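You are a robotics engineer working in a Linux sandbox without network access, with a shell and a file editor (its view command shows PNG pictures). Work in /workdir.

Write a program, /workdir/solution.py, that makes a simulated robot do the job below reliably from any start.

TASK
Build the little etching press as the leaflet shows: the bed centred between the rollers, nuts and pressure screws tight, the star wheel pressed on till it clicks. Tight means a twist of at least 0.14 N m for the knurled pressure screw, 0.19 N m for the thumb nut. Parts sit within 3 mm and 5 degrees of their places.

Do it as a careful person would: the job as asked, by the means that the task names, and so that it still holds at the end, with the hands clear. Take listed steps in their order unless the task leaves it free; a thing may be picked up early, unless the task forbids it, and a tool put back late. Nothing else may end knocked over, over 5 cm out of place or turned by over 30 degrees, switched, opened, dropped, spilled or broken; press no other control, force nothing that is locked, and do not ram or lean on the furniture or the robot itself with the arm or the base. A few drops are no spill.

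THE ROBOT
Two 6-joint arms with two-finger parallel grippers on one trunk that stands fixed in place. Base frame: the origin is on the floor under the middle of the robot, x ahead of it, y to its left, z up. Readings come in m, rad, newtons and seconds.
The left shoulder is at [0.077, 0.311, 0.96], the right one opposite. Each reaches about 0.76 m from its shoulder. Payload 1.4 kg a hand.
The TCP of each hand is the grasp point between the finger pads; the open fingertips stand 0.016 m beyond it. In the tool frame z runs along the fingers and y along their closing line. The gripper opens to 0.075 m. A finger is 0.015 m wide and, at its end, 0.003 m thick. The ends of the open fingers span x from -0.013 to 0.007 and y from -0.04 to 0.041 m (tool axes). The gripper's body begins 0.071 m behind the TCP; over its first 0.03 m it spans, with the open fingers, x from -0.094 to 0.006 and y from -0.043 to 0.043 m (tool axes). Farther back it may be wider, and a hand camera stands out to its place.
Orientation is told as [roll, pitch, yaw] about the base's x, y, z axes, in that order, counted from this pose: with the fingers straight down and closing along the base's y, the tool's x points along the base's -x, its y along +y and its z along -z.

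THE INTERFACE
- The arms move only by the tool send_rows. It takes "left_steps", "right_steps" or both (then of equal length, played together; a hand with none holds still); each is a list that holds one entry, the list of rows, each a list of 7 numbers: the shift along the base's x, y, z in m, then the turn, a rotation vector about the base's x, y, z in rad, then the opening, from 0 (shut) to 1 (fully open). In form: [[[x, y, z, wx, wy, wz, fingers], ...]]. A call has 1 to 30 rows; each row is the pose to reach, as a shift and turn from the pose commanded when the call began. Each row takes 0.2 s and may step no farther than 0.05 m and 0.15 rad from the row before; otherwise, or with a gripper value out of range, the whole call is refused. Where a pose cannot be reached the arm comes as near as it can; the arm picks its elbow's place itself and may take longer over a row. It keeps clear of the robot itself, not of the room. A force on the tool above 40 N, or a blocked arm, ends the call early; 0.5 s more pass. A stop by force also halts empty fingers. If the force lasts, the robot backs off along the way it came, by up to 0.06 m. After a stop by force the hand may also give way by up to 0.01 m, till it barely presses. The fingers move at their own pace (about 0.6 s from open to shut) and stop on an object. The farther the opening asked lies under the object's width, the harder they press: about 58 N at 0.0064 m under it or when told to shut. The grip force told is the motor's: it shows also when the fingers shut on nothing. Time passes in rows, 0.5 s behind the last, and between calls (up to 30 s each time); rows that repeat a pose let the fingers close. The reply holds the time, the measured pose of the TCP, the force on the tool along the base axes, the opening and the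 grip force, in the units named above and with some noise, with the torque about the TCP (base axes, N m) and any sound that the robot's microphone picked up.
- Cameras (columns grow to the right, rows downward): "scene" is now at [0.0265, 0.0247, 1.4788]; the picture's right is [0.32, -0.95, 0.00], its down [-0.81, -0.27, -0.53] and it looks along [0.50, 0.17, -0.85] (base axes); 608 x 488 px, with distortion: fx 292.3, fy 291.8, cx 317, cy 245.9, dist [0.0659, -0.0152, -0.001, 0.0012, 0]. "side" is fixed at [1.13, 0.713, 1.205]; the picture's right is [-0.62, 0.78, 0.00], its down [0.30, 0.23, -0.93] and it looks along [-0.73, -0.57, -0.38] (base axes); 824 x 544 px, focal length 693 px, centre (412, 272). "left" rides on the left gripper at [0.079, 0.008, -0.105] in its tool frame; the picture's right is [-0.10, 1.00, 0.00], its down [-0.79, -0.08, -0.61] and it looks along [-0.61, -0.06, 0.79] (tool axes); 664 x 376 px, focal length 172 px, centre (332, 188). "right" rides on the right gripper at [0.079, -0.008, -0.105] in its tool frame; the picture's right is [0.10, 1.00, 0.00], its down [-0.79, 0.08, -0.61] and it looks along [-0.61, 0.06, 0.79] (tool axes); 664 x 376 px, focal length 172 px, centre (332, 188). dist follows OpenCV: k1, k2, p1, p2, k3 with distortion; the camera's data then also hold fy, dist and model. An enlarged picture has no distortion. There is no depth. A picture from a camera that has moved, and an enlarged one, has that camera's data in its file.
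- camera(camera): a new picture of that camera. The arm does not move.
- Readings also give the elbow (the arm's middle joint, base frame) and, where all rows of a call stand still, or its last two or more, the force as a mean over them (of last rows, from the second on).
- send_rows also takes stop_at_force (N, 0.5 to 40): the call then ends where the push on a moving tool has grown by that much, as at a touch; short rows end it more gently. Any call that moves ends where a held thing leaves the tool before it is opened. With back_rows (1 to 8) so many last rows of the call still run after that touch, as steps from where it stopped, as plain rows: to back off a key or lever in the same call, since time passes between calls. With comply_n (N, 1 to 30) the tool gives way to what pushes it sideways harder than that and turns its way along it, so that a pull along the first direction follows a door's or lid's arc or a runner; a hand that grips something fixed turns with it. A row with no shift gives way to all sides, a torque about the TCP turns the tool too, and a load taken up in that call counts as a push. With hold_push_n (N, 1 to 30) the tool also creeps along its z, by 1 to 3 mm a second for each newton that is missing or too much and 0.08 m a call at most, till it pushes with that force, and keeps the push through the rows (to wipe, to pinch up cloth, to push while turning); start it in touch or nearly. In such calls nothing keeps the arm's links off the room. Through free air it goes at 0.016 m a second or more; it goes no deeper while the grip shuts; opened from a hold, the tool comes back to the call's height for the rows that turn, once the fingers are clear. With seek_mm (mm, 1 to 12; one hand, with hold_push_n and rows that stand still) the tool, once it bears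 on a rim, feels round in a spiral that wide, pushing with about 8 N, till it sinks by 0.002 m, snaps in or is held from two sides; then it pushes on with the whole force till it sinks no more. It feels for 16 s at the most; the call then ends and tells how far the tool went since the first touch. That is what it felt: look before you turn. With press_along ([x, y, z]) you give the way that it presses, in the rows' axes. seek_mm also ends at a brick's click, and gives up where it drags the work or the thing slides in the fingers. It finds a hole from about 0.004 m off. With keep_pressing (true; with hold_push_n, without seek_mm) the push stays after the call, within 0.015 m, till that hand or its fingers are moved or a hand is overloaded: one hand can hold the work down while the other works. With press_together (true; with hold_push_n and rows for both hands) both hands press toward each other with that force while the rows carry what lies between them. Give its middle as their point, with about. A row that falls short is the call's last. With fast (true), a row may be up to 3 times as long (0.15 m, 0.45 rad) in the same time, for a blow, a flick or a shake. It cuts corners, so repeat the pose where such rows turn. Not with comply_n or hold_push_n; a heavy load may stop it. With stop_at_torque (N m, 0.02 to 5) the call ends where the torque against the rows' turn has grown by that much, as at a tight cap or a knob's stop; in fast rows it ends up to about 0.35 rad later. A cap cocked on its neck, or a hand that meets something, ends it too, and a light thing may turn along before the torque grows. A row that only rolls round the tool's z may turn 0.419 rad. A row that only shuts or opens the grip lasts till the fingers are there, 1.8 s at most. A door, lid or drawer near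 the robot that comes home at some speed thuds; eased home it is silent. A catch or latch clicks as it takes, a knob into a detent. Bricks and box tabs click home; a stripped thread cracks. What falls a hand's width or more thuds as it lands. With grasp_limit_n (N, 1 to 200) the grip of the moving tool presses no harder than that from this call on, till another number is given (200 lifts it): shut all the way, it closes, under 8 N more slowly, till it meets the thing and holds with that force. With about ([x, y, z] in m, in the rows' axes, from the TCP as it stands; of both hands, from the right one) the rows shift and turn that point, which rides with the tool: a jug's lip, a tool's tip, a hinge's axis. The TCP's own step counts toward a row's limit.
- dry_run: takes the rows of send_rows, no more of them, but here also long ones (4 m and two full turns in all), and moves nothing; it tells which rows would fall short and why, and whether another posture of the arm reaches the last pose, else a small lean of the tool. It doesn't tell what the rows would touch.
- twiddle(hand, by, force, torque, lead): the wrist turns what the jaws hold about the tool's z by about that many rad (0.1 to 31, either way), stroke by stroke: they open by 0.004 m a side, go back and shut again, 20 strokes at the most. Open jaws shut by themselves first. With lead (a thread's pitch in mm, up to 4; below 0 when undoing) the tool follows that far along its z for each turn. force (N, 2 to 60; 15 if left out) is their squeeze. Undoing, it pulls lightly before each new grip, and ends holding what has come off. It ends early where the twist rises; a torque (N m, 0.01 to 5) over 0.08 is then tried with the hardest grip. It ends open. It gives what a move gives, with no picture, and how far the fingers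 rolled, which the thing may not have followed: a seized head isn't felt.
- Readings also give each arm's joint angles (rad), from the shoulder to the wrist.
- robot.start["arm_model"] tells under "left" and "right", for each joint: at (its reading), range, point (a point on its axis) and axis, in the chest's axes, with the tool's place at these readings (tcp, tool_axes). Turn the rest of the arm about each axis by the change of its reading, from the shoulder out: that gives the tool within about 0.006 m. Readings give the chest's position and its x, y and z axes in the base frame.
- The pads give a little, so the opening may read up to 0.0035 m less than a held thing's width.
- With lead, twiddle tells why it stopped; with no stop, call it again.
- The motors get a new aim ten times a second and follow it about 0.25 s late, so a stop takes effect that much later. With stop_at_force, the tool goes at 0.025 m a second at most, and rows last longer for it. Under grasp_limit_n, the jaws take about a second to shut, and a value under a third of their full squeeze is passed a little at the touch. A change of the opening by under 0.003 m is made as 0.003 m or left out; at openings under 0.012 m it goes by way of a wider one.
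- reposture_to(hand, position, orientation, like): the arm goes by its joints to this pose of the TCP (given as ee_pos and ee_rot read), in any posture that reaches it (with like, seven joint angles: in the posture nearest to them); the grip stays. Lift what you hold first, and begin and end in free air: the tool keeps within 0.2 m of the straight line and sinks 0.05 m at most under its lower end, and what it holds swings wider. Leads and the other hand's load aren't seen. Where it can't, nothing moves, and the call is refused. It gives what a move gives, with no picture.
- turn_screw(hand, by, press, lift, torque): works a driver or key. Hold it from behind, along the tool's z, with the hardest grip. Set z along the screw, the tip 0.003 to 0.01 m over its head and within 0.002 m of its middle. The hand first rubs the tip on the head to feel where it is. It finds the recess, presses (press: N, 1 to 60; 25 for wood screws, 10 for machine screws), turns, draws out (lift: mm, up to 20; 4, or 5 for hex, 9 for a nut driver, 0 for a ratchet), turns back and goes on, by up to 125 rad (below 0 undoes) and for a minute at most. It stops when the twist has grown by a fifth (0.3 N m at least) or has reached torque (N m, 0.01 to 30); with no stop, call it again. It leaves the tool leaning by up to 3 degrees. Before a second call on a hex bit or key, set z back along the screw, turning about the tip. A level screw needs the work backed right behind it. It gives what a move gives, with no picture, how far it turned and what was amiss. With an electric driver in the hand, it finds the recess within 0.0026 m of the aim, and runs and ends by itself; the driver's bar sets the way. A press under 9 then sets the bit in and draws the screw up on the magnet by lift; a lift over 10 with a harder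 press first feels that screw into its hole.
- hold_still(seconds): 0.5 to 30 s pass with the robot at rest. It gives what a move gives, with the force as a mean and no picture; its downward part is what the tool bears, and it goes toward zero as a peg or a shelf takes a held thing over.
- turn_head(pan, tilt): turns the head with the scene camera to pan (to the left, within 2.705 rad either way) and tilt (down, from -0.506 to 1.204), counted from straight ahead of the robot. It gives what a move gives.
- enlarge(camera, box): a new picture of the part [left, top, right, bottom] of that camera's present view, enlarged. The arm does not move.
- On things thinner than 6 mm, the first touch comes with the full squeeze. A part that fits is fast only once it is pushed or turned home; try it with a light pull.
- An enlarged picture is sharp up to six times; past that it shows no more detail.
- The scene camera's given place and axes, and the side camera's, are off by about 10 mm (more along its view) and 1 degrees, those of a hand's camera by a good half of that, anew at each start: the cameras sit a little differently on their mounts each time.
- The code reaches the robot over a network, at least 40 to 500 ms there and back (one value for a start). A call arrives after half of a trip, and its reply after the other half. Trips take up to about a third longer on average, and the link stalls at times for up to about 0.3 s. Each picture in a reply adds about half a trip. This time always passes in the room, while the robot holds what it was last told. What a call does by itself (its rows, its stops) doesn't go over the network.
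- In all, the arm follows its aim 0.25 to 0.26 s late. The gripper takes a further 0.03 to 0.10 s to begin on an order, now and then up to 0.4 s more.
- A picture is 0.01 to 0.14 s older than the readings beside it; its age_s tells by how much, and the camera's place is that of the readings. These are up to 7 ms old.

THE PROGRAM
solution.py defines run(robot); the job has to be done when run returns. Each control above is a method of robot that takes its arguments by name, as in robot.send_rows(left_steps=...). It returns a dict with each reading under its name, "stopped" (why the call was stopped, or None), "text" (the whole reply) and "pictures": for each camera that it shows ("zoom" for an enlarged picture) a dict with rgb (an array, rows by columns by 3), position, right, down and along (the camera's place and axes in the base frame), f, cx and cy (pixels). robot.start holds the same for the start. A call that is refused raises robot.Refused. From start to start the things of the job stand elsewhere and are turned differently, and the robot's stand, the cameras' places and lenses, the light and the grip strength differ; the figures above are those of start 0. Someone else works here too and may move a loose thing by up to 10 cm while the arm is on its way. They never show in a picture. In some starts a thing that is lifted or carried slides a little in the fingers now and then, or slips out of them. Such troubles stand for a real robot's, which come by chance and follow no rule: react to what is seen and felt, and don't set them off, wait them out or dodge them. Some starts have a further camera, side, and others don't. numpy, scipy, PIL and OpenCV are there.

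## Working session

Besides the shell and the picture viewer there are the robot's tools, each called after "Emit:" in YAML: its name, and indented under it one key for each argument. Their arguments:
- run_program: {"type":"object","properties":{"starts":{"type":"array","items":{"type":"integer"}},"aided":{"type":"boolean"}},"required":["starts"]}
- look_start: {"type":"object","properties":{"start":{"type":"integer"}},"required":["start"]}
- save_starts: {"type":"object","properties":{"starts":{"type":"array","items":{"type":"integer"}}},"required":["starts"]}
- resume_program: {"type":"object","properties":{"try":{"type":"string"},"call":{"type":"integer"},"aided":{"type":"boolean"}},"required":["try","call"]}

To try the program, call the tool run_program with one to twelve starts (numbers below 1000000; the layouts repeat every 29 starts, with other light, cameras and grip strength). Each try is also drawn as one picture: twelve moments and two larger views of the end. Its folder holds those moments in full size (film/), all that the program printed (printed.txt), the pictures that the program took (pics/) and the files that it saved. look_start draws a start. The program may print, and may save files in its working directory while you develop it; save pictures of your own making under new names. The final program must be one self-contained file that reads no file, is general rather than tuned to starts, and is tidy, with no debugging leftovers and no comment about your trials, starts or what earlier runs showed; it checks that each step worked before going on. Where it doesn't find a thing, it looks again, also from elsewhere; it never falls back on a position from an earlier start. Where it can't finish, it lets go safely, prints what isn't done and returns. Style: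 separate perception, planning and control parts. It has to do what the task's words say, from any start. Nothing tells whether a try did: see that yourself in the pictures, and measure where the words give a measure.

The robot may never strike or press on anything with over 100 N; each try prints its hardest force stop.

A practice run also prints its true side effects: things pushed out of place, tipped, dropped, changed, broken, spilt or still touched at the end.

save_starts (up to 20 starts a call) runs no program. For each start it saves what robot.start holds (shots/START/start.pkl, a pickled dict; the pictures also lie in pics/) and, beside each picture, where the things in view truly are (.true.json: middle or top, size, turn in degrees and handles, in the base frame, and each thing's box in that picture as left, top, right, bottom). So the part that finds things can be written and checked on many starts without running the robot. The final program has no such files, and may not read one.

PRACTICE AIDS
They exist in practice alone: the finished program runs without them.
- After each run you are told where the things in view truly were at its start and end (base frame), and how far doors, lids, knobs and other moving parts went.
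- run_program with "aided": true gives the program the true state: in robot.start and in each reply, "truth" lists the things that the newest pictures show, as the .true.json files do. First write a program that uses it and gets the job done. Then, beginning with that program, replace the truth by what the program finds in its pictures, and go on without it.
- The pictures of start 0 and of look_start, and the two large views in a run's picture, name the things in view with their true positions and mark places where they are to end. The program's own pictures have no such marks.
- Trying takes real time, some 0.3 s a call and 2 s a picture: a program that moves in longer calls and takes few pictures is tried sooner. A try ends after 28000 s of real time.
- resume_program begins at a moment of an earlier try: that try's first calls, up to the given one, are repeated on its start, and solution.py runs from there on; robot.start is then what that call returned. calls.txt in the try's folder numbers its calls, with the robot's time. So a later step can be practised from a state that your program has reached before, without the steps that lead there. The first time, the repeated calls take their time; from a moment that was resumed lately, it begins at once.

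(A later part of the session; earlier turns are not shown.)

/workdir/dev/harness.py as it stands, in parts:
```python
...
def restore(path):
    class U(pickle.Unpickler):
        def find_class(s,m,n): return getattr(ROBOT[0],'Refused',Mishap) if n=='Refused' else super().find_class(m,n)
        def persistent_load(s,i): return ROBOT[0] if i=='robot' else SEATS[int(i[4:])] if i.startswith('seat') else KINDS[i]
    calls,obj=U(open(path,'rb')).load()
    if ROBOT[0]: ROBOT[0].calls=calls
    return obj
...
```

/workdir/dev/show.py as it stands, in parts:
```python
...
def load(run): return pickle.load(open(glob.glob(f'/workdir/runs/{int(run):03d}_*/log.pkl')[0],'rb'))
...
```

```bash
cd /workdir; cat src/i_plans.py
```

```text
# ======================================================================================
# Planning: where to look from, how to hold a part and where to put it down
# ======================================================================================
def tool_axes(yaw, tilt, roll=0.0):
    return rot_z(yaw) @ rot_y(-tilt) @ rot_x(roll) @ FINGERS_DOWN


def parked(chain):
    """A posture beside the work, out of the other arm's way and out of the head's sight."""
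    s = side_of(chain.hand)
    return chain.joints(pose(tool_axes(s * 55 * DEG, 15 * DEG), (0.22, s * 0.52, 1.03)))


def viewpoints(chain, mount, room, target, ranges, lowest):
    """All postures of a coarse grid from which the hand's camera has the target between the open fingers."""
    yaw, tilt, roll, away = (a.ravel() for a in np.meshgrid(np.arange(-80, 81, 16) * DEG, np.arange(0, 71, 10) * DEG,
                                                           np.arange(-30, 31, 15) * DEG, ranges))
    axes = tool_axes(chain.bearing(target) + yaw, tilt, roll)
    places = target - away[:, None] * (axes @ unit([-0.25, 0, 1])) - axes @ mount[:3, 3]
    q = chain.joints(pose(axes, places))
    q = q[(chain.margin(q) > 0.15) & (places[:, 2] > lowest)]
    if not len(q):
        return q
    beside, under = room.clearance(chain, q, hand_balls(chain.hand, FULL_OPENING) + [0, 0, 0, 0.02])
    return q[(beside > 0.025) & (under > 0.03)]


def lookout(bench, chain, mount, target):
    """A posture from which the hand's camera has a steep and free view of a point on the table, or None."""
    q = viewpoints(chain, mount, bench.room(), target, (0.22, 0.28, 0.35), bench.table + 0.08)
    if not len(q):
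        return None
    sights = (chain.tool(q) @ mount)[:, :3, 3] - target
    free = bench.room().gap(target + sights[:, None] * np.linspace(0.1, 0.8, 20)[:, None], 0.0)
    worth = sights[:, 2] / np.linalg.norm(sights, axis=1) + 15 * free
    return q[worth.argmax()] if free[worth.argmax()] > 0 else None


def varied(postures, start, count):
    """Some of the postures that differ most, in an order that makes for short ways from the start."""
    spans = np.linalg.norm(postures[:, None] - postures, axis=2)
    chosen = [int(spans.mean(1).argmin())]
    while len(chosen) < min(count, len(postures)):
        chosen.append(int(spans[chosen].min(0).argmax()))
    tours = ([start] + [postures[k] for k in order] for order in itertools.permutations(chosen))
    return min(tours, key=lambda tour: np.abs(np.diff(tour, axis=0)).max(1).sum())[1:]


class Seat:
    """A part's place in the stand's frame, and the straight way there along the part's own z.

    way: how far out (mm) that way begins, where the part may first touch, and where the fit gets close.
    slack: the shifts (mm) and turns (degrees), in the stand's axes, that may stay when it sets out.
    fall: how far it may be left to slide down by itself where the hand can't follow."""

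    def __init__(self, kind, at, way, slack, fall=0):
        self.kind, self.at, self.slack, self.out = kind, at, slack, at[:3, 2]
        self.upright = self.out[2] > 0.5
        self.hover, self.entry, self.throat, self.fall = np.r_[way, fall] / 1000


ROLLER_SLACK = (0.7, 0.6, 2), (0.8, 20, 0.6)
THREAD_SLACK = (0.4, 0.4, 1.5), (1.2, 1.2, 20)
BED_SEAT = Seat(BED, mm(0, 0, 89.7), (88, 60, 59), ((1, 0.5, 2), (1.5, 0.8, 0.35)))
LEFT_SCREW, RIGHT_SCREW = (Seat(SCREW, mm(0, y, 148.3), (27, 17.7, 17), THREAD_SLACK) for y in (59, -59))
LEAFLET = (
    [Seat(DRIVE_ROLLER, mm(0, 0, 71.7), (97, 86, 77), ROLLER_SLACK, fall=12)],
    [BED_SEAT],
    [Seat(PRESSURE_ROLLER, mm(0, 0, 113.6), (55, 44, 35), ROLLER_SLACK)],
    [Seat(BLOCK, mm(0, y, 119.5), (40, 30.2, 24.5), ((0.6, 0.6, 2), (2, 2, 2))) for y in (59, -59)],
    [Seat(BRIDGE, mm(0, y, 150), (32, 20, 19.3), ((0.45, 0.45, 1.5), (2, 1, 0.5))) for y in (59, -59)],
    [Seat(NUT, mm(44, y, 161.8), (20, 9, 8), THREAD_SLACK) for y in (59, -59)],
    [Seat(NUT, mm(-44, y, 161.8), (20, 9, 8), THREAD_SLACK) for y in (59, -59)],
    [LEFT_SCREW],
    [RIGHT_SCREW],
    [Seat(WHEEL, mm(0, -70, 71.7) @ UPRIGHT, (32, 20.3, 19.5), ((0.5, 1.5, 0.5), (1.5, 20, 1.5)))])
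SEATS_OF = {kind: [seat for seats in LEAFLET for seat in seats if seat.kind is kind] for kind in PARTS}
SMALL_PARTS = BLOCK, BRIDGE, NUT, WHEEL
PICK_HOVER, TURN_HOVER = 0.04, 0.022
RELEASE_SPARE, TURN_SPARE = 0.008, 0.012
FEASIBLE, BLIND_EASE, HANDY_REACH = 0.15, 0.25, 0.38
RIGHTING_TURN, ODD_RIGHTING_TURNS = 76, {BRIDGE.rests[1]: 52, WHEEL.rests[1]: 115}
BRACE_POINT, FINGERTIP = np.array([0, 0.066, 0.048]), np.array([0.001, 0, 0.0145])


def alike_grasps(part, grasps):
    """Tool poses in the part's frame: a row for each way to hold it, a column for each turn that is alike."""
    return part.alike[None] @ grasps[:, None]


def resting_ease(room, chain, at, grasps, opening):
    """How easily a hand takes a part from a pose on the table, or leaves it there, by each of the grasps."""
    tools = at @ grasps
    eases = room.ease(chain, tools, opening, PICK_HOVER * EZ)
    good = eases > BLIND_EASE
    if good.any():
        eases[good] = np.where(room.blinds(tools[good]), BLIND_EASE + 0.1 * eases[good], eases[good])
    return eases


def picking_ease(room, chain, thing, grasps, opening):
    """The same for a loose part, which may have been measured a little too low."""
    sunk = max(room.table + thing.rest.at[2, 3] - thing.rest.lift - thing.at[2, 3], 0)
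    return resting_ease(room, chain, moved(thing.at, sunk * EZ), grasps, opening)


def seating_ease(bench, chain, seat, grasps):
    out = bench.stand[:3, :3] @ seat.out
    return bench.room().ease(chain, moved(bench.stand @ seat.at, out * seat.fall) @ grasps,
                             seat.kind.width + RELEASE_SPARE, out * (seat.hover - seat.fall))


def easiest_seat(bench, arm, seats):
    """Of the seats the one to which an arm most easily brings what it holds, or None."""
    eases = {seat: seating_ease(bench, arm.chain, seat, seat.kind.alike @ inverse(arm.grip)).max()
             for seat in seats if seat.kind is arm.held.kind}
    return max((seat for seat in eases if eases[seat] > FEASIBLE), key=eases.get, default=None)


def seating_turn(bench, chain, seat, grip):
    """Of the turns in which a held part may sit the easiest, or None; for a thread, with room to turn it on."""
    kind, grasps = seat.kind, seat.kind.alike @ inverse(grip)
    reach = np.clip(chain.margin(chain.joints(bench.stand @ seat.at @ grasps)), 0, 0.2)
    eases = seating_ease(bench, chain, seat, grasps)
    eases += 0.1 * reach * (eases > 0)
    if kind in (NUT, SCREW):
        eases = eases * (1 + np.min([np.roll(eases, k) for k in range(1, 5)], 0))
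    log('bring ease', float(eases.max()))
    return kind.alike[middling(eases)] if eases.any() else None


def merits(grasps):
    """Of two ways to hold a part, that near its middle and with the more upright fingers is the better."""
    off = np.linalg.norm(apply(grasps, PINCH[None])[:, 0, :2], axis=1)
    return 1 - 6 * (off - off.min()) - 0.3 * np.abs(np.arccos(-grasps[:, 2, 2]) - 15 * DEG)


def jointly(*eases):
    least = np.min(eases, 0)
    return (least > FEASIBLE) * (least + 0.2 * np.mean(eases, 0))


def middling(eases):
    """The index of the best of a ring of values; of equal ones, that with the best neighbours."""
    around = sum(np.roll(eases, k) / (1 + abs(k)) for k in range(-4, 5))
    return int((eases + 0.02 * around).argmax())


class Transfer:
    """One hand takes a thing by a grasp, and brings it to a seat or else to a spot on the table.

    opening: that of the fingers, for a grasp that is only a makeshift."""

    def __init__(self, worth, hand, thing, grasp, seat=None, spot=None, opening=None):
        self.worth, self.hand, self.thing, self.grasp, self.seat, self.spot = worth, hand, thing, grasp, seat, spot
        self.makeshift, self.opening = opening is not None, opening or thing.kind.opening


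def best_of(transfers):
    return max((t for t in transfers if t.worth > 0), key=lambda t: t.worth, default=None)


def direct_transfer(bench, chains, seats):
    """The easiest way to fill one of the seats without putting the part down between, or None."""
    kind, options = seats[0].kind, []
    grasps = alike_grasps(kind, kind.grasps)
    for hand, chain in chains.items():
        puts = [seating_ease(bench, chain, seat, grasps).max(1) for seat in seats]
        for thing in bench.loose(kind) if np.max(puts) > FEASIBLE else ():
            take = picking_ease(bench.room(), chain, thing, grasps, kind.opening)
            for seat, put in zip(seats, puts):
                worth = jointly(take.max(1), put) * merits(kind.grasps)
                k = worth.argmax()
                options.append(Transfer(worth[k], hand, thing, grasps[k, middling(take[k])], seat))
    return best_of(options)


def regrasp(bench, chains, thing, at):
    """The easiest way to take hold of a fitted part that is at a pose, or None."""
    kind, options = thing.kind, []
    grasps = alike_grasps(kind, kind.grasps)
    for hand, chain in chains.items():
        take = resting_ease(bench.room([thing]), chain, at, grasps, kind.opening)
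        worth = jointly(take.max(1)) * merits(kind.grasps)
        k = worth.argmax()
        options.append(Transfer(worth[k], hand, thing, grasps[k, middling(take[k])]))
    return best_of(options)


def free_spots(bench, thing, rest, count=24, inset=0.01):
    """Poses, well spread over the ground that the kit covers, in which the thing would rest clear of all else."""
    kind, room = thing.kind, bench.room([thing])
    grid = np.array([(x, y, bench.table) for x in np.arange(0.2, 0.66, 0.02) for y in np.arange(-0.4, 0.6, 0.02)])
    grid = grid[(bench.depths(grid) > inset) & (room.gap(grid[:, None], min(kind.radius, 0.035)) > 0.025)]
    chosen = [int(np.linalg.norm(grid - [0.36, bench.stand[1, 3], bench.table], axis=1).argmin())] if len(grid) else []
    while 0 < len(chosen) < min(count, len(grid)):
        chosen.append(int(np.linalg.norm(grid[:, None] - grid[chosen], axis=2).min(1).argmax()))
    balls, yaws = solid_balls(kind.solids), np.arange(0, rest.yaws.max() + 0.01, 30 * DEG)
    spots = [spot for place in grid[chosen] for spot in rest.poses(place, yaws)]
    return [spot for spot in spots if room.gap(apply(spot, balls[:, :3]), balls[:, 3]) > 0.015]


def aside_spot(bench, chain, thing, grasp, width):
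    """The spot at which a hand most easily leaves what it holds; for want of a better, where that came from."""
    spots, room = [thing.at] + free_spots(bench, thing, thing.kind.on_table), bench.room()
    eases = [resting_ease(room, chain, spot, thing.alike @ grasp, width + RELEASE_SPARE).max() for spot in spots]
    eases[0] *= 0.01 if thing.kind is SCREW else 1
    return spots[int(np.argmax(eases))]


def leaving_pose(room, chain, spot, grasps, width):
    """The tool pose that leaves a part at a spot or, if the hand can't get so low, a little above it; or None."""
    for at in moved(spot, np.array([0, 0.002, 0.005, 0.01, 0.02])[:, None] * EZ):
        eases = resting_ease(room, chain, at, grasps, width + RELEASE_SPARE)
        if eases.any():
            return at @ grasps[middling(eases)]
    return None


def best_few(worths, count=10):
    order = np.argsort(-worths)
    good = order[worths[order] > 0]
    return good[::max(1, len(good) // count)] if len(good) > 3 * count else good[:count]


def holds(thing):
    """The ways to take a part from the table, the proper one first: the grasps and, for a makeshift, the opening."""
    return [(thing.kind.grasps, None)] + (FALLEN_GRASPS if thing.fallen else MAKESHIFT_GRASPS).get(thing.kind, [])


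def askew_holds(thing):
    """The same for a small fallen part that is pinched from any side, and turns as the fingers shut."""
    grasps = pinches([(0, 0, 1000 * thing.rest.height + 3)], range(0, 360, 8), FAR_TILTS, (PINCH + NAIL) / 2)
    return [(inverse(thing.rest.at) @ grasps, 0.048)]


def promise(room, sequels, spot, opening):
    """How well a part can be taken on from a spot. sequels: by chain, the grasps that lead on and their eases."""
    return max(((jointly(resting_ease(room, chain, spot, grasps, opening).max(1), eases) * merits(grasps[:, 0])).max()
                for chain, (grasps, eases) in sequels.items() if len(eases)), default=0)


def shifting_transfer(bench, chains, spots, prospect, askew=False):
    """The best way to bring one of some parts to one of its spots, which a function rates; or None."""
    options = []
    ways = [(*way, thing) for thing in spots for way in (askew_holds if askew else holds)(thing)]
    ways.sort(key=lambda way: way[1] is not None)
    for (singles, wide, thing), chain in itertools.product(ways, chains.values()):
        if wide and best_of(options) and best_of(options).worth > 0.5:
            break
        room, opening = bench.room([thing]), wide or thing.kind.opening
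        grasps = singles[:, None] if askew else alike_grasps(thing, singles)
        take = picking_ease(room, chain, thing, grasps, opening)
        rows = best_few(jointly(take.max(1)) * merits(singles))
        for spot in spots[thing] if len(rows) else ():
            leave = resting_ease(room, chain, spot, grasps[rows], opening).max(1)
            worth = jointly(take[rows].max(1), leave) * merits(singles)[rows] * (0.6 if wide else 1)
            if worth.max() > 0:
                k = rows[worth.argmax()]
                worth = worth.max() * prospect(thing, spot) * (1 - 0.3 * apart(spot, thing.at)[0])
                options.append(Transfer(worth, chain.hand, thing, grasps[k, middling(take[k])], None, spot, wide))
    return best_of(options)


def staging_transfer(bench, chains, seats, things=None, later=None):
    """A way to move a part to where, on the bench as it is later, some hand can take it for a seat; or None."""
    kind, later, sequels = seats[0].kind, later or bench, {}
    grasps = alike_grasps(kind, kind.grasps)
    for chain in chains.values():
        put = np.max([seating_ease(later, chain, seat, grasps).max(1) for seat in seats], 0)
        rows = best_few(jointly(put) * merits(kind.grasps))
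        sequels[chain] = grasps[rows], put[rows]
    spots = {thing: free_spots(bench, thing, kind.on_table) for thing in things or bench.loose(kind)}
    return shifting_transfer(bench, chains, spots,
                             lambda thing, spot: promise(later.room([thing]), sequels, spot, kind.opening))


def turning_transfer(bench, chains, thing, lift):
    """A way to turn a fallen part till it tips the right way and let it go lift (mm) above the table or, failing that,
    to lay it where a hand can do so; or None."""
    kind, room, (singles, opening) = thing.kind, bench.room([thing]), FALLEN_GRASPS[thing.kind][0]
    angle = max(norm(thing.rest.turn) / DEG - ODD_RIGHTING_TURNS.get(thing.rest, RIGHTING_TURN), 0)
    landing = Rest(kind.mesh, kind.spot, angle * unit(thing.rest.turn), range(360), lift)
    grasps, spots = alike_grasps(thing, singles), free_spots(bench, thing, landing, 12, 0.04)
    grasps = grasps[np.all([(grasps[..., :3, 2] @ rest.axes[2]).min(1) < 0 for rest in (thing.rest, landing)], 0)]
    options, sequels = [], {}
    for chain in chains.values() if spots and len(grasps) else ():
        leaves = np.array([resting_ease(room, chain, spot, grasps, opening).max(1) for spot in spots])
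        take, leave = picking_ease(room, chain, thing, grasps, opening), leaves.max(0)
        worth = jointly(take.max(1), leave)
        k = worth.argmax()
        spot = spots[int(np.argmax(leaves[:, k] - 0.5 * apart(np.array(spots), thing.at)[0]))]
        options.append(Transfer(worth[k], chain.hand, thing, grasps[k, middling(take[k])], None, spot, opening))
        sequels[chain] = grasps[leave > FEASIBLE], leave[leave > FEASIBLE]
    log('righting', angle, lift, 'now' if best_of(options) else 'later')
    return best_of(options) or shifting_transfer(bench, chains, {thing: free_spots(bench, thing, thing.rest, 12, 0.04)},
                                                 lambda _, spot: promise(room, sequels, spot, opening))


def righting_transfer(bench, chains, seats, things=None):
    """The next move toward standing a fallen part up again, or None."""
    fallen = [thing for thing in things or bench.loose(seats[0].kind) if thing.fallen]
    plans = (turning_transfer(bench, chains, thing, lift) for lift in (0, 12, 24) for thing in fallen)
    return next(filter(None, plans), None)


def retrieving_transfer(bench, chains, seats):
    """For a fallen block or nut that no hand can take squarely: a way to lay it nearer the robot, or None."""
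    spots = {thing: free_spots(bench, thing, thing.rest, 12, 0.04) for thing in bench.loose(seats[0].kind)
             if thing.fallen and thing.kind in (BLOCK, NUT)}
    return shifting_transfer(bench, chains, spots, lambda _, spot: max(
        1 - 3 * abs(norm((spot[:3, 3] - shoulder_of(hand))[:2]) - HANDY_REACH) for hand in HANDS), askew=True)


def foreseen(bench, kind, stand):
    """The bench as it will be, with the stand at a pose, when it is a kind's turn."""
    earlier = PARTS[:PARTS.index(kind)]
    fitted = [Thing(other, seat.at, True) for other in earlier for seat in SEATS_OF[other]]
    return Sketch(bench, stand, [t for t in bench.things if t.kind not in earlier] + fitted)


def taking_ease(room, chains, thing):
    return max(picking_ease(room, chain, thing, alike_grasps(thing, singles), wide or thing.kind.opening).max()
               for chain in chains.values() for singles, wide in holds(thing))


def hemmed_in(bench, chains, thing):
    """Whether it is the press that keeps the hands from a loose part."""
    free = taking_ease(bench.room([thing, STAND] + bench.fitted()), chains, thing)
    return taking_ease(bench.room([thing]), chains, thing) < min(0.7 * free, 0.35)


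def roomier_stand(bench, chains, thing):
    """The nearest pose to either side in which the stand lets a hand at a loose part."""
    balls, others = solid_balls(STAND.solids), bench.room([STAND] + bench.fitted())
    stands = [bench.stand @ shift(y=y / 100) for y in range(-10, 11) if abs(y) > 1]
    stands = [bench.stand] + [at for at in stands if others.gap(apply(at, balls[:, :3]), balls[:, 3]) > 0.003]
    eases = [taking_ease(Sketch(bench, at, bench.things).room([thing]), chains, thing) for at in stands]
    return stands[int(np.argmax(np.minimum(eases, 0.45) - apart(np.array(stands), bench.stand)[0]))]


def relay_transfer(bench, chains, seats):
    """For the left screw, which only the left hand can reach: the right hand stands it in the right bridge."""
    return direct_transfer(bench, chains, [RIGHT_SCREW]) if seats == [LEFT_SCREW] else None


def next_transfer(bench, chains, seats):
    """The plainest way to get a part for one of the seats on its way, or None."""
    plans = direct_transfer, relay_transfer, staging_transfer, righting_transfer
    return next(filter(None, (plan(bench, chains, seats) for plan in plans)), None)


def clearing_transfer(bench, chains, seats):
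    """A way to move another small part that keeps the hands from the one that is wanted, or None."""
    wanted = bench.loose(seats[0].kind)
    others = [other for kind in SMALL_PARTS for other in bench.loose(kind) if other not in wanted]
    others.sort(key=lambda other: min(apart(other.at, thing.at)[0] for thing in wanted) - other.kind.radius)
    if not next_transfer(Sketch(bench, bench.stand, [t for t in bench.things if t not in others[:2]]), chains, seats):
        return None
    kind = others[0].kind
    return staging_transfer(bench, chains, SEATS_OF[kind], others[:1], foreseen(bench, kind, bench.stand))


def any_transfer(bench, chains, seats):
    """The next move toward filling one of the seats, however roundabout, or None."""
    plans = next_transfer, clearing_transfer, retrieving_transfer
    return next(filter(None, (plan(bench, chains, seats) for plan in plans)), None)


def heading(tool):
    """The direction, seen from above, in which the fingers of a leaning hand point."""
    return math.atan2(-tool[0, 1], tool[1, 1])


class Stroke:
    """The swing of a hand about an upright thread: a grasp, and the headings from which and to which it goes."""
    STEP = 5 * DEG

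    def __init__(self, bench, chain, thing, at, drop, grasps):
        self.hand, self.worth = chain.hand, 0.0
        yaws = chain.bearing(at[:3, 3]) + np.arange(-22, 23) * self.STEP
        tools = pose(rot_z(yaws), at[:3, 3] - drop * EZ)[None] @ grasps[:, None]
        eases = bench.room([thing]).ease(chain, tools, thing.kind.width + TURN_SPARE, drop * EZ, 0.0025)
        hovers = chain.margin(chain.joints(moved(tools, (drop + TURN_HOVER) * EZ))) > 0.1
        for grasp, ease, hover in zip(grasps, eases, hovers):
            for least in (0.8, 0.65, 0.5, 0.35, 0.2):
                edges = np.flatnonzero(np.diff(np.r_[0, ease > least, 0]))
                for first, after in edges.reshape(-1, 2):
                    worth = (after - 1 - first) * self.STEP * least * hover[(first + after - 1) // 2]
                    if worth > self.worth:
                        self.worth, self.grasp, self.begin, self.end = worth, grasp, yaws[after - 1], yaws[first]

    def tools(self, at, yaws, deeper=0.0):
        return pose(rot_z(yaws), at[:3, 3]) @ shift(deeper) @ self.grasp


def swing(begin, end, step):
    """Angles from begin to end, no more than step apart, easing in and out."""
    count = int(abs(end - begin) / step) + 2
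    speeds = np.minimum(np.minimum(np.arange(1, count + 1), np.arange(count, 0, -1)) / 2, 1)
    return begin + (end - begin) * np.cumsum(speeds) / speeds.sum()


def brace(bench, chain):
    """The tool pose in which the shut fingers best bear against the hand's own side of the stand, or None."""
    yaw, tilt, spin = (a.ravel() * DEG for a in np.meshgrid(np.arange(-90, 1, 10), np.arange(20, 81, 10),
                                                            np.arange(-90, 91, 30)))
    side = side_of(chain.hand)
    axes, out = tool_axes(side * yaw, tilt) @ rot_z(spin), side * bench.stand[:3, 1]
    tools = bench.stand @ pose(axes, BRACE_POINT * [1, side, 1] - axes @ FINGERTIP)
    worth = bench.room().ease(chain, moved(tools, 0.009 * out), 0.0, 0.03 * out) * (0.2 - tools[:, :3, 2] @ out)
    return tools[worth.argmax()] if worth.max() > 0.03 else None
```

```bash
cd /workdir; cat src/c_parts.py
```

```text
# ======================================================================================
# The kit and the gripper: shapes for seeing, solids for planning. Sizes are in mm.
# ======================================================================================
def stand_mesh():
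    side = [(80, 14.5), (80, 23.5), (66, 33.6), (57.2, 51), (54.1, 79), (54.1, 149.9), (9.4, 149.9), (6.4, 146.9)]
    side += arc(0, 71.3, 6.4, 0, -60, 2)
    plate = prism(side + [(0, 64.9)] + [(-x, z) for x, z in side[::-1]], -7, 7, 0.9)
    window = prism(arc(30, 117.6, 11.1, 0, 180, 5) + arc(30, 71.5, 11.1, 180, 360, 5), -7, 7, 0.9, hole=True)
    stud = lathe([(2.85, 149.9), (2.85, 168.6), (1.9, 170.2)], 12)
    post = lathe([(4.8, 14.5), (4.8, 82.4)], 12)
    half = join(join(plate, window, window.at(mm(-60))).at(mm(0, 59) @ UPRIGHT), stud.at(mm(44, 59)),
                stud.at(mm(-44, 59)), prism(rectangle(6, 46.2, 1.5, 1), 82.4, 88.9).at(mm(84)),
                post.at(mm(84, 34)), post.at(mm(84, -34)))
    return join(half, half.at(HALF_TURN), prism(rectangle(112, 66, 6.7), 2.5, 14.5, 1.1))


def roller_mesh(end):
    return lathe([(5, -end), (5.8, 0.8 - end), (5.8, -50.1), (7.8, -50.1), (7.8, -45), (18, -45), (18, 45), (7.8, 45),
                  (7.8, 50.1), (5.8, 50.1), (5.8, 65.2), (5, 66)], 28).at(Z_TO_Y)


def bed_mesh():
    handle = prism(rectangle(5, 25, 1.5, 1), 5, 21.7, 1).at(mm(104))
    return join(prism(rectangle(110, 50.5, 3), 0, 5), handle, handle.at(HALF_TURN))


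def block_mesh():
    side = [(4.75, 0), (6.05, 1.25), (6.05, 26.75), (4.75, 28)]
    web = prism(side + [(-x, z) for x, z in side[::-1]], -7.5, 7.5).at(UPRIGHT)
    flange = prism(rectangle(13, 2), 3.1, 25, 0.75).at(mm(0, 9.5))
    return join(web, flange, flange.at(HALF_TURN))


def bridge_mesh():
    hole = lathe([(3.42, 0), (3.42, 11.55), (3.87, 12)], 14, hole=True)
    return join(prism(rectangle(55, 10.95, 4), 0, 12, 0.55), hole.at(mm(44)), hole.at(mm(-44)),
                lathe([(9.4, 12), (9.4, 15.5), (8.9, 16)], 20),
                lathe([(4.05, 12), (4.05, 15.55), (4.5, 16)], 16, hole=True)).softened()


def nut_mesh():
    return join(lathe([(7.44, 0), (7.44, 5.05), (12.95, 5.05), (12.95, 14.72), (12.67, 15)], 28),
                lathe([(3.4, 0), (3.4, 14.6), (3.8, 15)], 14, hole=True)).softened()


def screw_mesh():
    return lathe([(3, 0), (4, 1), (4, 19.4), (7.6, 19.4), (7.6, 22), (4, 22), (4, 38.3), (14.8, 38.3), (14.8, 51)], 28)


def wheel_mesh():
    spoke = join(lathe([(3.5, 12), (3.5, 50.5)], 12).at(Z_TO_X), ball(7.75).at(mm(54.5))).at(mm(0, 0, 7.5))
    return join(lathe([(13, 0.5), (13, 25), (11, 27)], 24), *(spoke.at(m) for m in turns(4)))


def cradle_mesh():
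    top = [(70, 14), (50, 14), (38, 2), (26, 14)]
    rail = prism([(70, 0)] + top + [(-x, z) for x, z in top[::-1]] + [(-70, 0)], -5, 5).at(mm(0, 36) @ UPRIGHT)
    return join(rail, rail.at(HALF_TURN), prism(rectangle(10, 31), 0, 6))


def fingers_mesh(width):
    stations = ((-61.5, -90.4, 21.6), (-52.6, -88.4, 20.7), (-46.6, -70.9, 18.9), (-38.6, -52.4, 16),
                (-28.6, -44.2, 12.4), (-18.6, -35.8, 8.7), (-8.6, -27.3, 5.9), (1.4, -18.8, 4.9),
                (11.9, -6.1, 3.6), (13.4, -3.7, 2.6))
    halves = []
    for way in (1, -1):
        rings = []
        for z, back, thickness in stations:
            front, inner = 5.6 + 0.0143 * (13.4 - z), 500 * width - 0.2 + 0.05 * (13.4 - z)
            ring = [(front, inner + thickness), (back, inner + thickness), (back, inner), (front, inner)]
            rings.append([(x / 1000, way * y / 1000, z / 1000) for x, y in ring[::way]])
        halves.append(loft(rings))
    both = join(*halves)
    low = both.ends[:, :, 2].min(1) > -0.055
    return Mesh(both.corners, both.normals, both.signs, both.ends[low], both.sides[low], both.sharp[low] & False)


def gripper_screen(width):
    return join(fingers_mesh(width), prism(rectangle(50, 45), -140, -62).at(mm(-44))).without_edges()


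def turns(count, axis=2):
    return pose(axis_turn(axis, np.arange(count) * 2 * math.pi / count))


def box(x, y, z, radius=0.0, frame=np.eye(4)):
    """A solid from the ranges of its core along x, y, z, grown by radius across z."""
    spans = np.array([x, y, z], float) / 1000
    return frame @ shift(*spans.mean(1)), np.ptp(spans, axis=1) / 2, radius / 1000


def rod(radius, low, high, frame=np.eye(4)):
    return box((0, 0), (0, 0), (low, high), radius, frame)


def both_ways(*solids):
    return [(m @ frame, half, radius) for frame, half, radius in solids for m in turns(2)]


TRUNK = [box((-100, 180), (-460, 460), (730, 895))] + [rod(70, 895, 1020, mm(60, y)) for y in (300, -300)]
FULL_OPENING = 0.075
PINCH, NAIL = np.array([0.001, 0.0, 0.007]), np.array([0.004, 0.0, 0.0145])


def pinches(points, yaws, tilts, by=PINCH):
    """Tool poses that bring a place between the fingertips to the points (mm) at the angles given (degrees)."""
    yaw, tilt = (a.ravel() * DEG for a in np.meshgrid(yaws, tilts, indexing="ij"))
    axes = rot_z(yaw) @ rot_y(-tilt) @ FINGERS_DOWN
    return np.concatenate([pose(axes, np.array(point) / 1000 - axes @ by) for point in points])


class Rest:
    """A way for a part to lie on the table, with the point spot of it over the place.

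    turn: from upright, in degrees. yaws: those worth trying. lift: by what bears it, in mm."""

    def __init__(self, mesh, spot, turn, yaws, lift=0):
        self.turn, self.yaws, self.lift = np.array(turn) * DEG, np.array(yaws) * DEG, lift / 1000
        self.axes = rot(self.turn)
        x, y, z = self.axes @ spot
        self.at = pose(self.axes, (-x, -y, self.lift - (mesh.corners @ self.axes[2]).min()))
        self.height = z + self.at[2, 3]

    def poses(self, place, yaws=None):
        return [flat_pose(*place, yaw) @ self.at for yaw in (self.yaws if yaws is None else yaws)]

    def levelled(self, at):
        """The nearest pose in which the part lies exactly this way."""
        yaw = yaw_of(at[:3, :3] @ self.axes.T) if len(self.yaws) > 1 else 0
        return pose(rot_z(yaw) @ self.axes, at[:3, 3])


class Kind:
    """What is known of a sort of part.

    patch: the colour, the least and the most area (mm2) and the height (mm) of the patch that gives it away.
    alike: the turns that leave it the same. axis: the one that it is round about.
    grasps: the tool poses that hold it, at the opening width. rests: how it is laid out, and how else it may lie."""

    def __init__(self, name, count, mesh, solids, rests, patch=(None, 0, 0, 0), alike=turns(2), axis=None, grasps=None,
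                 width=0):
        self.name, self.count, self.mesh, self.solids, self.patch = name, count, mesh, solids, patch[:3]
        self.alike, self.axis, self.grasps, self.spot = alike, axis, grasps, patch[3] / 1000 * EZ
        self.width, self.opening = width / 1000, width / 1000 + 0.016
        self.rests = [Rest(mesh, self.spot, *rest) for rest in rests]
        self.on_table = next((rest for rest in self.rests if not rest.lift), None)
        corners = mesh.corners.reshape(-1, 3)
        self.bounds = np.array(list(itertools.product(*zip(corners.min(0), corners.max(0)))))
        self.middle = self.bounds.mean(0)
        self.radius = float(np.linalg.norm(corners - self.middle, axis=1).max())

    def nearest(self, at, near):
        """The pose that looks the same as at and is turned least from near."""
        if self.axis is None or self is WHEEL:
            return at
        spin = rotvec(at[:3, :3].T @ near[:3, :3])[self.axis]
        return at @ pose(axis_turn(self.axis, spin))

    def squared(self, grip):
        """The pose in the tool's frame in which both pads lie flat against the part, if grip is near it."""
        if self.axis is None:
            across = grip[:3, :3] @ self.grasps[0][:3, 1]
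            centres = apply(self.alike @ self.grasps[0], PINCH[None])[:, 0]
        else:
            across, centres = EY - grip[1, self.axis] * grip[:3, self.axis], np.zeros((1, 3))
        turn = turn_onto(across * np.sign(across[1]), EY)
        flat = turned_about(grip, PINCH, turn)
        off = min(apply(flat, centres)[:, 1], key=abs)
        return moved(flat, -off * EY) if norm(turn) < min(0.12, 0.004 / self.radius) and abs(off) < 0.004 else grip


def upright(period=1, step=1, lift=0):
    return (0, 0, 0), range(0, period, step), lift


def tipped(degrees, axis=EY, period=360):
    return degrees * axis, range(0, period, 15)


TILTS, STEEP_TILTS, ALL_ROUND = np.arange(-10, 51, 5), np.arange(-10, 61, 5), np.arange(-180, 180, 7.5)
ROLLER_GRASPS = pinches([(0, y, 3) for y in range(-16, 17, 4)], (90, -90), np.arange(15, 41, 5))
STAND = Kind("stand", 1, stand_mesh(), both_ways(
    box((-54, 54), (52, 66), (0, 150)), box((-80, 80), (52, 66), (0, 34)), box((78, 90), (-46, 46), (0, 89)),
    rod(5, 150, 172, mm(44, 59)), rod(5, 150, 172, mm(-44, 59))) + [box((-112, 112), (-66, 66), (0, 15))],
    [upright(180, 10, lift=2.5)], ("green", 9000, 50000, 50))
DRIVE_ROLLER = Kind("long drive roller", 1, roller_mesh(90.3), [rod(18, -45, 45, Z_TO_Y), rod(6, -90, 66, Z_TO_Y)],
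                    [upright(360, 8, lift=7), upright(360, 8)], ("steel", 500, 3500, 8), turns(48, 1), 1,
                    ROLLER_GRASPS, 36)
PRESSURE_ROLLER = Kind("short pressure roller", 1, roller_mesh(66), [rod(18, -45, 45, Z_TO_Y), rod(6, -66, 66, Z_TO_Y)],
                       [upright(180, 6, lift=7), upright(180, 6)], ("steel", 500, 3500, 8),
                       np.concatenate([turns(48, 1), HALF_TURN @ turns(48, 1)]), 1, ROLLER_GRASPS, 36)
BED = Kind("bed", 1, bed_mesh(), [box((-110, 110), (-50, 50), (0, 5))] + both_ways(box((99, 109), (-25, 25), (0, 22))),
           [upright(180, 6)], ("brown", 7000, 30000, 5), grasps=pinches([(-104, 0, 19)], (90, -90), TILTS), width=10)
BLOCK = Kind("bearing block", 2, block_mesh(), [box((-13, 13), (-11.5, 11.5), (0, 28))],
             [upright(180, 15), tipped(21.5), tipped(90, period=180), tipped(90, EX, 180)], ("brass", 120, 1600, 14),
             grasps=pinches([(0, 0, 24.5)], (0,), TILTS), width=23)
BRIDGE = Kind("bridge", 2, bridge_mesh(), [box((-51, 51), (-7, 7), (0, 11), 4), rod(9.5, 0, 16)],
              [upright(180, 10), tipped(90, EX), tipped(179, EX, 180)], ("red", 500, 4000, 9),
              grasps=pinches([(x, 0, 11.5) for x in (0, -22, -44)], (0,), TILTS[:-1]), width=22)
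NUT = Kind("thumb nut", 4, nut_mesh(), [rod(13, 5, 15), rod(7.6, 0, 5)],
           [upright(), tipped(42.5), tipped(90), tipped(179, period=1)], ("brass", 120, 1600, 10), turns(36), 2,
           pinches([(0, 0, 11)], (0,), STEEP_TILTS), 26)
SCREW = Kind("pressure screw", 2, screw_mesh(), [rod(14.7, 39, 51), rod(4, 0, 39), rod(8, 17, 21)],
             [upright(lift=2), tipped(74), tipped(90), tipped(179, period=1)], ("black", 200, 1400, 45), turns(36), 2,
             pinches([(0, 0, 45)], (0,), np.arange(-10, 76, 5)), 29)
WHEEL = Kind("star wheel", 1, wheel_mesh(), [rod(13, 0, 27)] + both_ways(
    rod(3.5, 0, 50, mm(0, 0, 7.5) @ Z_TO_X), rod(3.5, 0, 50, mm(0, 0, 7.5) @ Z_TO_Y),
    rod(7.7, 0, 15.5, mm(54.5)), rod(7.7, 0, 15.5, mm(0, 54.5))), [upright(90, 8), tipped(179, period=90)],
    ("green", 250, 1400, 16), turns(36), 2, pinches([(0, 0, 24)], (0,), TILTS), 26)
HOLDER = Kind("screw holder", 1, prism(rectangle(52, 22, 3.5, 2), 0, 19.5), [box((-52, 52), (-22, 22), (0, 20))],
              [upright(180, 10)])
CRADLE = Kind("roller cradle", 1, cradle_mesh(),
              both_ways(box((-70, 70), (31, 41), (0, 14))) + [box((-10, 10), (-31, 31), (0, 6))], [upright(180, 10)])
FAR_TILTS, ASKEW = (0, 15, 30, 40, 45, 50, 54), (-50, -36, -20, 20, 36, 50, 130, 144, 160, 200, 216, 230)
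MAKESHIFT_GRASPS = {
    BLOCK: [(pinches([(0, 0, 20)], range(0, 180, 10), FAR_TILTS), 0.048)],
    BRIDGE: [(pinches([(0, 0, 12)], range(48, 133, 6), FAR_TILTS, NAIL), 0.028),
             (np.concatenate([pinches([(-48, 0, 3)], range(-24, 25, 8), FAR_TILTS[2:], NAIL),
                              pinches([(-38, 0, 3)], (-32, 32), FAR_TILTS[2:], NAIL)]), 0.044)]}
BY_TOP_AND_BOTTOM = UPRIGHT @ pinches([(0, 0, 0)], (0, 180), ALL_ROUND)
FALLEN_GRASPS = {
    BLOCK: [(np.concatenate([pinches([(0, 0, 14)], (0, 90), ALL_ROUND), mm(0, 0, 14) @ BY_TOP_AND_BOTTOM]), 0.044)],
    BRIDGE: [(np.concatenate([pinches([(-22, 0, 4)], (0,), ALL_ROUND), mm(-22, 0, 6) @ BY_TOP_AND_BOTTOM]), 0.036),
             (np.concatenate([inverse(rest.at) @ pinches([(0, 0, 1000 * rest.height + 6)], ASKEW, FAR_TILTS)
                              for rest in BRIDGE.rests[1:]]), FULL_OPENING)],
    NUT: [(pinches([(0, 0, 9)], (0,), ALL_ROUND, (PINCH + NAIL) / 2), 0.042)],
    SCREW: [(pinches([(0, 0, 44)], (0,), ALL_ROUND, (PINCH + NAIL) / 2), 0.045)],
    WHEEL: [(pinches([(-30, 0, 7.5)], (0, 180), ALL_ROUND), 0.03)]}
PARTS = (DRIVE_ROLLER, PRESSURE_ROLLER, BED, BLOCK, BRIDGE, NUT, SCREW, WHEEL)
```

```bash
cd /workdir; cat runs/066_start208/printed.txt; ls runs/066_start208 | head -20; cat dev/u1.py; cat dev/lg.sh; sed -n 1,140p src/a_geometry.py
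```

```text
trouble: the bridge did not stay where it was put
trouble: the bridge is not in the hand
trouble: the bridge is not where it was
trouble: the bridge is not where it was
trouble: the bridge is not where it was
trouble: the bridge is not where it was
trouble: the bridge is not where it was
trouble: the bridge is not where it was
trouble: the bridge is not where it was
trouble: no bridge is in sight
stopped: too many tries
not done: bridge, thumb nut, thumb nut, thumb nut, thumb nut, pressure screw, pressure screw, star wheel
calls.txt
film
film.png
pics
printed.txt
solution.py
import harness,core,json,os
from core import *
os.makedirs('/tmp/u1',exist_ok=True);os.chdir('/tmp/u1');os.system('rm -rf log.txt ov')
def pic(path):
    d=json.load(open(path+'.json'));d['rgb']=cv2.imread(path+'.png')[...,::-1].copy();return d
if __name__=='__main__':
    b=harness.restore('/workdir/runs/063_start187/state_room.pkl');w=b.worker;eyes=w.eyes;bench=b.bench
    P='/workdir/runs/062_start187/pics/'
    R=[t for t in bench.things if t.kind in ROLLERS];bench.things=[t for t in bench.things if t.kind not in ROLLERS+(CRADLE,)]
    for n in ('069','074'):
        shot=Shot(pic(P+n+'_zoom'),'scene',w.calibration)
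        print(n,shot.cast(shot.size/2,.765))
        for t in R:
            for d in ((0,0),(.004,0),(0,.004),(-.004,0),(0,-.004)):
                s=eyes.identify(shot,t.kind.patch,apply(t.at,t.kind.spot)+np.r_[d,0]);print(n,t.kind.name,'->',s.kind.name,round(s.score,2),round(s.evidence),(s.at[:3,3]*1000).round(),round(yaw_of(s.at)/DEG))
#!/bin/bash
# lg.sh RUN START regex : compact log lines
d=$(ls -d /workdir/runs/$(printf %03d $((10#$1)))_start$2 | head -1)
sed 's/^\[ *\([0-9]*\) *\([0-9]*\)[.0-9]* *[0-9]*\]/\1 \2s/' $d/log.txt | grep -E "${3:-.}" | cut -c1-${4:-170}
# ======================================================================================
# Geometry: rigid transforms and the kinematics of the arms
# ======================================================================================
HANDS = ("left", "right")
EX, EY, EZ = np.eye(3)
FINGERS_DOWN = np.diag([-1.0, 1.0, -1.0])
DEG = math.pi / 180


def unit(v):
    return np.asarray(v, float) / (np.linalg.norm(v) + 1e-12)


def norm(v):
    return float(np.linalg.norm(v))


def wrap(angle, period=2 * math.pi):
    return (angle + period / 2) % period - period / 2


def rot(vector):
    return cv2.Rodrigues(np.array(vector, float))[0]


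def rotvec(matrix):
    return Rotation.from_matrix(matrix[:3, :3]).as_rotvec()


def axis_turn(axis, angle):
    """Rotation about the axis 0, 1 or 2; like most of what follows it also takes arrays."""
    angle = np.asarray(angle, float)
    i, j = (axis + 1) % 3, (axis + 2) % 3
    m = np.zeros(angle.shape + (3, 3))
    m[..., axis, axis] = 1
    m[..., i, i] = m[..., j, j] = np.cos(angle)
    m[..., j, i] = np.sin(angle)
    m[..., i, j] = -m[..., j, i]
    return m


def rot_x(angle):
    return axis_turn(0, angle)


def rot_y(angle):
    return axis_turn(1, angle)


def rot_z(angle):
    return axis_turn(2, angle)


def pose(rotation=np.eye(3), position=(0, 0, 0)):
    m = np.zeros(np.broadcast_shapes(np.shape(rotation)[:-2], np.shape(position)[:-1]) + (4, 4))
    m[..., :3, :3], m[..., :3, 3], m[..., 3, 3] = rotation, position, 1
    return m


def shift(x=0.0, y=0.0, z=0.0):
    return pose(position=(x, y, z))


def moved(m, vector):
    return pose(m[..., :3, :3], m[..., :3, 3] + vector)


def flat_pose(x, y, z, yaw):
    return pose(rot_z(yaw), (x, y, z))


def yaw_of(m):
    return np.arctan2(m[..., 1, 0], m[..., 0, 0])


def inverse(m):
    back = np.swapaxes(m[..., :3, :3], -1, -2)
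    return pose(back, -(back @ m[..., :3, 3:])[..., 0])


def apply(m, points):
    if m.ndim > 2:
        return points @ np.swapaxes(m[..., :3, :3], -1, -2) + m[..., None, :3, 3]
    return np.asarray(points, float) @ m[:3, :3].T + m[:3, 3]


def twist_pose(x):
    """The pose made of a shift x[:3] and a rotation vector x[3:]."""
    return pose(rot(x[3:6]), x[:3])


def pose_twist(m):
    return np.r_[m[:3, 3], rotvec(m)]


def adjoint(m):
    """Carries twists from the frame m into the frame that m is given in."""
    r = m[:3, :3]
    return np.block([[r, np.cross(m[:3, 3], r.T).T], [np.zeros((3, 3)), r]])


def between(a, b, shares):
    """Poses on the straight way from a to b."""
    turn = rotvec(b[:3, :3] @ a[:3, :3].T)
    return np.array([pose(rot(s * turn) @ a[:3, :3], a[:3, 3] + s * (b[:3, 3] - a[:3, 3])) for s in shares])


def apart(a, b):
    """The distance and the angle between poses."""
    cosine = ((a[..., :3, :3] * b[..., :3, :3]).sum((-1, -2)) - 1) / 2
    return np.linalg.norm(a[..., :3, 3] - b[..., :3, 3], axis=-1), np.arccos(np.clip(cosine, -1, 1))


def turned_about(m, point, vector):
    r = rot(vector)
    return pose(r @ m[:3, :3], point + r @ (m[:3, 3] - point))


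def angle_between(a, b):
    return math.acos(float(np.clip(unit(a) @ unit(b), -1, 1)))


def turn_onto(a, b):
    """The shortest rotation vector that takes the direction a to b."""
    return unit(np.cross(a, b)) * angle_between(a, b)


JOINT_LOW = np.array([-2.58, -1.536, 0.36, -1.536, 0.035, -2.059])
JOINT_HIGH = np.array([3.02, 2.059, 3.054, 1.536, 3.107, 2.059])
UPPER_ARM, FOREARM, WRIST_DROP = 0.264, (0.245, 0.06), 0.074
TOOL_OFFSET, TOOL_LENGTH = 0.044, 0.1663
STRAIGHT_ELBOW = math.atan2(FOREARM[1], FOREARM[0])


def side_of(hand):
    return 1 if hand == "left" else -1


def shoulder_of(hand):
    return np.array([0.06, 0.3 * side_of(hand), 0.96])
```

```bash
cd /workdir; cat dev/ed.py; cat dev/core.py 2>/dev/null | head -20; echo "released stop0" > dev/flags.txt; cp dev/stub.py solution.py; sed -n 1,183p src/d_edges.py | grep -n "def \|class " ; grep -n "def search" -A32 src/d_edges.py
```

```text
def sub(f,a,b,n=1):
    p=f'/workdir/src/{f}.py' if not f.endswith('.py') else f
    s=open(p).read();assert s.count(a)>=1,('MISSING',f,a);assert n==0 or s.count(a)==n,(f,a,s.count(a));open(p,'w').write(s.replace(a,b))
def block(f,start,end,b):
    """replace from the text start up to (not including) the text end"""
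    p=f'/workdir/src/{f}.py' if not f.endswith('.py') else f
    s=open(p).read();assert s.count(start)==1,(f,start,s.count(start));i=s.index(start);j=len(s) if end is None else s.index(end,i+1)
    open(p,'w').write(s[:i]+b+s[j:])
import glob as _g
for _f in ['_head']+sorted(__import__('os').path.basename(f)[:-3] for f in _g.glob('/workdir/src/[a-z]_*.py')):
    exec(compile(open(f'/workdir/src/{_f}.py').read(),f'/workdir/src/{_f}.py','exec'))
def draw(view,mesh,placed,screen=None,im=None,col=(0,255,255),scale=1):
    if im is None: im=cv2.resize(view.rgb[...,::-1],None,fx=scale,fy=scale,interpolation=cv2.INTER_CUBIC)
    scale=im.shape[1]/view.size[0]
    o=Outline(view,mesh,placed,screen,1500)
    for u,v in (o.pixels+.5)*scale-.5: cv2.circle(im,(int(u*16),int(v*16)),8,col,-1,cv2.LINE_AA,4)
    return im
4:class View:
7:    def __init__(self, picture):
15:    def tones(self, blur):
22:    def project(self, points):
25:    def rays(self, pixels):
29:    def holds(self, pixels, border=0):
33:def hidden(points, mesh, slack=0.0008):
46:class Outline:
49:    def __init__(self, view, mesh, placed, screen=None, most=500):
75:    def __len__(self):
82:def edge_profiles(view, pixels, across, span, blur):
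92:def nearest_edges(view, pixels, across, reach):
108:class Fit:
111:    def __init__(self, placed, score=0.0, count=0, information=None):
114:    def evidence(self, chance=0.3):
119:def refine(view, mesh, placed, screen=None, reaches=(6, 3, 2, 1.5), prior=None, most=500):
144:def oriented_edges(view, step):
158:def slide(view, mesh, placed, radius, screen=None):
176:def search(view, mesh, guesses, radius, screen=None, prior=None, tries=3):
176:def search(view, mesh, guesses, radius, screen=None, prior=None, tries=3):
177-    """The best fit from several guesses, each of which may be radius metres off sideways.
178-
179-    prior, if given, makes a prior for refine from a pose."""
180-    slid = sorted((slide(view, mesh, g, radius * view.f / g[2, 3], screen) for g in guesses), key=lambda s: -s[1])
181-    fits = [refine(view, mesh, placed, screen, (6, 4, 3, 2, 1.5, 1.5), prior and prior(placed))
182-            for placed, _ in slid[:tries]]
183-    return max(fits, key=Fit.evidence)
```

Emit:
run_program:
  starts: [208]

```text
start 208: the program ran to its end; ended at 76 s after 68 calls; force stops 0; side effects: none; picture: runs/067_start208/film.png
truly, at the start (base frame, m): press stand middle [0.544, 0.152, 0.825], turned -88.0 degrees; long drive roller middle [0.451, 0.441, 0.765], turned 15.0 degrees; short pressure roller middle [0.526, 0.459, 0.765], turned 176.0 degrees; press bed middle [0.542, 0.292, 0.751], turned -88.0 degrees; bearing block middle [0.378, -0.008, 0.754], turned 40.0 degrees; bridge middle [0.358, 0.377, 0.748], turned 18.0 degrees; bearing block middle [0.683, -0.038, 0.754], turned -37.0 degrees; bridge middle [0.686, 0.204, 0.748], turned 1.0 degrees; knurled pressure screw middle [0.713, -0.156, 0.768], turned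 -69.0 degrees; thumb nut middle [0.404, -0.098, 0.747], turned -101.0 degrees; thumb nut middle [0.559, -0.17, 0.747], turned -74.0 degrees; knurled pressure screw middle [0.734, -0.212, 0.768], turned -69.0 degrees; thumb nut middle [0.544, -0.257, 0.747], turned -67.0 degrees; thumb nut middle [0.601, -0.258, 0.747], turned -67.0 degrees; star wheel middle [0.55, -0.037, 0.754], turned -159.0 degrees; roller cradle middle [0.488, 0.456, 0.747], turned -85.0 degrees
truly, at the end (base frame, m): press stand middle [0.544, 0.152, 0.825], turned -88.0 degrees; long drive roller middle [0.451, 0.441, 0.765], turned 15.0 degrees; short pressure roller middle [0.526, 0.459, 0.765], turned 176.0 degrees; press bed middle [0.542, 0.292, 0.751], turned -88.0 degrees; bearing block middle [0.378, -0.008, 0.754], turned 40.0 degrees; bridge middle [0.358, 0.377, 0.748], turned 18.0 degrees; bearing block middle [0.683, -0.038, 0.754], turned -37.0 degrees; bridge middle [0.686, 0.204, 0.748], turned 1.0 degrees; knurled pressure screw middle [0.713, -0.156, 0.768], turned -69.0 degrees; thumb nut middle [0.404, -0.098, 0.747], turned -101.0 degrees; thumb nut middle [0.559, -0.17, 0.747], turned -74.0 degrees; knurled pressure screw middle [0.734, -0.212, 0.768], turned -69.0 degrees; thumb nut middle [0.544, -0.257, 0.747], turned -67.0 degrees; thumb nut middle [0.601, -0.258, 0.747], turned -67.0 degrees; star wheel middle [0.55, -0.037, 0.754], turned -159.0 degrees; roller cradle middle [0.488, 0.456, 0.747], turned -85.0 degrees
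```

```bash
cd /workdir/dev; ls ../runs/067_start208; cat > u2.py <<'E'
from u1 import *
import glob
b=harness.restore('/workdir/runs/067_start208/state_0.pkl');w=b.worker;eyes=w.eyes;bench=b.bench
P='/workdir/runs/066_start208/pics/'
for f in sorted(glob.glob(P+'*_zoom.json')):
    n=int(os.path.basename(f)[:3])
    if 425<n<560:
        d=json.load(open(f));print(n,np.round(d['position'],3),round(d['f']),d.get('camera'),end=' | ')
print();print(bench.stand)
E
python u2.py; grep -n "" ../runs/066_start208/calls.txt | sed -n '425,450p' | cut -c1-120
```

```text
calls.txt
film
film.png
log.txt
moves.txt
ov
pics
printed.txt
solution.py
state_0.pkl
state_room.pkl
426 [0.316 0.497 0.849] 508 None | 428 [0.414 0.216 0.997] 289 None | 429 [0.414 0.216 0.997] 414 None | 431 [0.419 0.218 0.983] 426 None | 442 [0.42  0.219 0.994] 292 None | 443 [0.42  0.219 0.994] 458 None | 446 [0.326 0.329 0.842] 506 None | 450 [0.031 0.008 1.48 ] 1186 None | 451 [0.031 0.008 1.48 ] 708 None | 452 [0.031 0.008 1.48 ] 675 None | 453 [0.031 0.008 1.48 ] 741 None | 454 [0.031 0.008 1.48 ] 1492 None | 455 [0.031 0.008 1.48 ] 1498 None | 456 [0.031 0.008 1.48 ] 1186 None | 457 [0.031 0.008 1.48 ] 1497 None | 459 [0.512 0.185 1.09 ] 260 None | 460 [0.512 0.185 1.09 ] 686 None | 463 [ 0.458 -0.019  1.146] 352 None | 464 [ 0.458 -0.019  1.146] 695 None | 468 [0.561 0.432 0.865] 572 None | 471 [ 0.591 -0.107  0.916] 432 None | 474 [0.544 0.358 1.054] 378 None | 475 [0.544 0.358 1.054] 820 None | 476 [0.544 0.358 1.054] 769 None | 478 [0.485 0.088 1.025] 361 None | 482 [ 0.525 -0.002  0.917] 290 None | 485 [ 0.313 -0.188  0.953] 460 None | 488 [ 0.549 -0.345  0.948] 312 None | 492 [0.451 0.404 1.053] 361 None | 493 [0.451 0.404 1.053] 940 None | 497 [0.27  0.243 0.909] 591 None | 501 [ 0.292 -0.121  0.949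] 295 None | 504 [ 0.289 -0.064  0.945] 284 None | 508 [0.343 0.244 0.938] 298 None | 509 [0.343 0.244 0.938] 443 None | 511 [0.324 0.332 0.841] 521 None | 515 [0.031 0.008 1.48 ] 1186 None | 516 [0.031 0.008 1.48 ] 708 None | 517 [0.031 0.008 1.48 ] 675 None | 518 [0.031 0.008 1.48 ] 740 None | 519 [0.031 0.008 1.48 ] 1491 None | 520 [0.031 0.008 1.48 ] 1492 None | 521 [0.031 0.008 1.48 ] 1498 None | 522 [0.031 0.008 1.48 ] 1186 None | 523 [0.031 0.008 1.48 ] 1498 None | 525 [0.512 0.182 1.09 ] 255 None | 526 [0.512 0.182 1.09 ] 676 None | 530 [ 0.458 -0.022  1.142] 353 None | 531 [ 0.458 -0.022  1.142] 698 None | 534 [0.563 0.432 0.864] 574 None | 537 [ 0.593 -0.105  0.918] 427 None | 540 [0.543 0.359 1.055] 382 None | 541 [0.543 0.359 1.055] 819 None | 542 [0.543 0.359 1.055] 780 None | 544 [0.482 0.09  1.024] 363 None | 548 [ 0.529 -0.003  0.919] 292 None | 551 [ 0.317 -0.189  0.957] 445 None | 554 [ 0.55  -0.344  0.95 ] 314 None | 557 [0.439 0.343 1.055] 327 None | 
[[ 0.99970337 -0.02435498  0.          0.53911428]
 [ 0.02435498  0.99970337  0.          0.1525247 ]
 [ 0.          0.          1.          0.74225241]
 [ 0.          0.          0.          1.        ]]
425:425 683.4 s enlarge
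426:426 689.2 s send_rows
427:427 694.4 s send_rows
428:428 694.5 s enlarge
429:429 694.9 s enlarge
430:430 696.1 s enlarge
431:431 699.8 s send_rows
432:432 699.9 s enlarge
433:433 705.9 s send_rows
434:434 711.1 s send_rows
435:435 711.2 s enlarge
436:436 716.3 s send_rows
437:437 722.5 s send_rows
438:438 722.6 s enlarge
439:439 729.0 s send_rows
440:440 734.2 s send_rows
441:441 734.3 s enlarge
442:442 739.7 s send_rows
443:443 744.7 s send_rows
444:444 744.8 s enlarge
445:445 745.6 s enlarge
446:446 751.3 s send_rows
447:447 758.2 s send_rows
448:448 759.2 s send_rows
449:449 759.2 s enlarge
450:450 766.1 s send_rows
```

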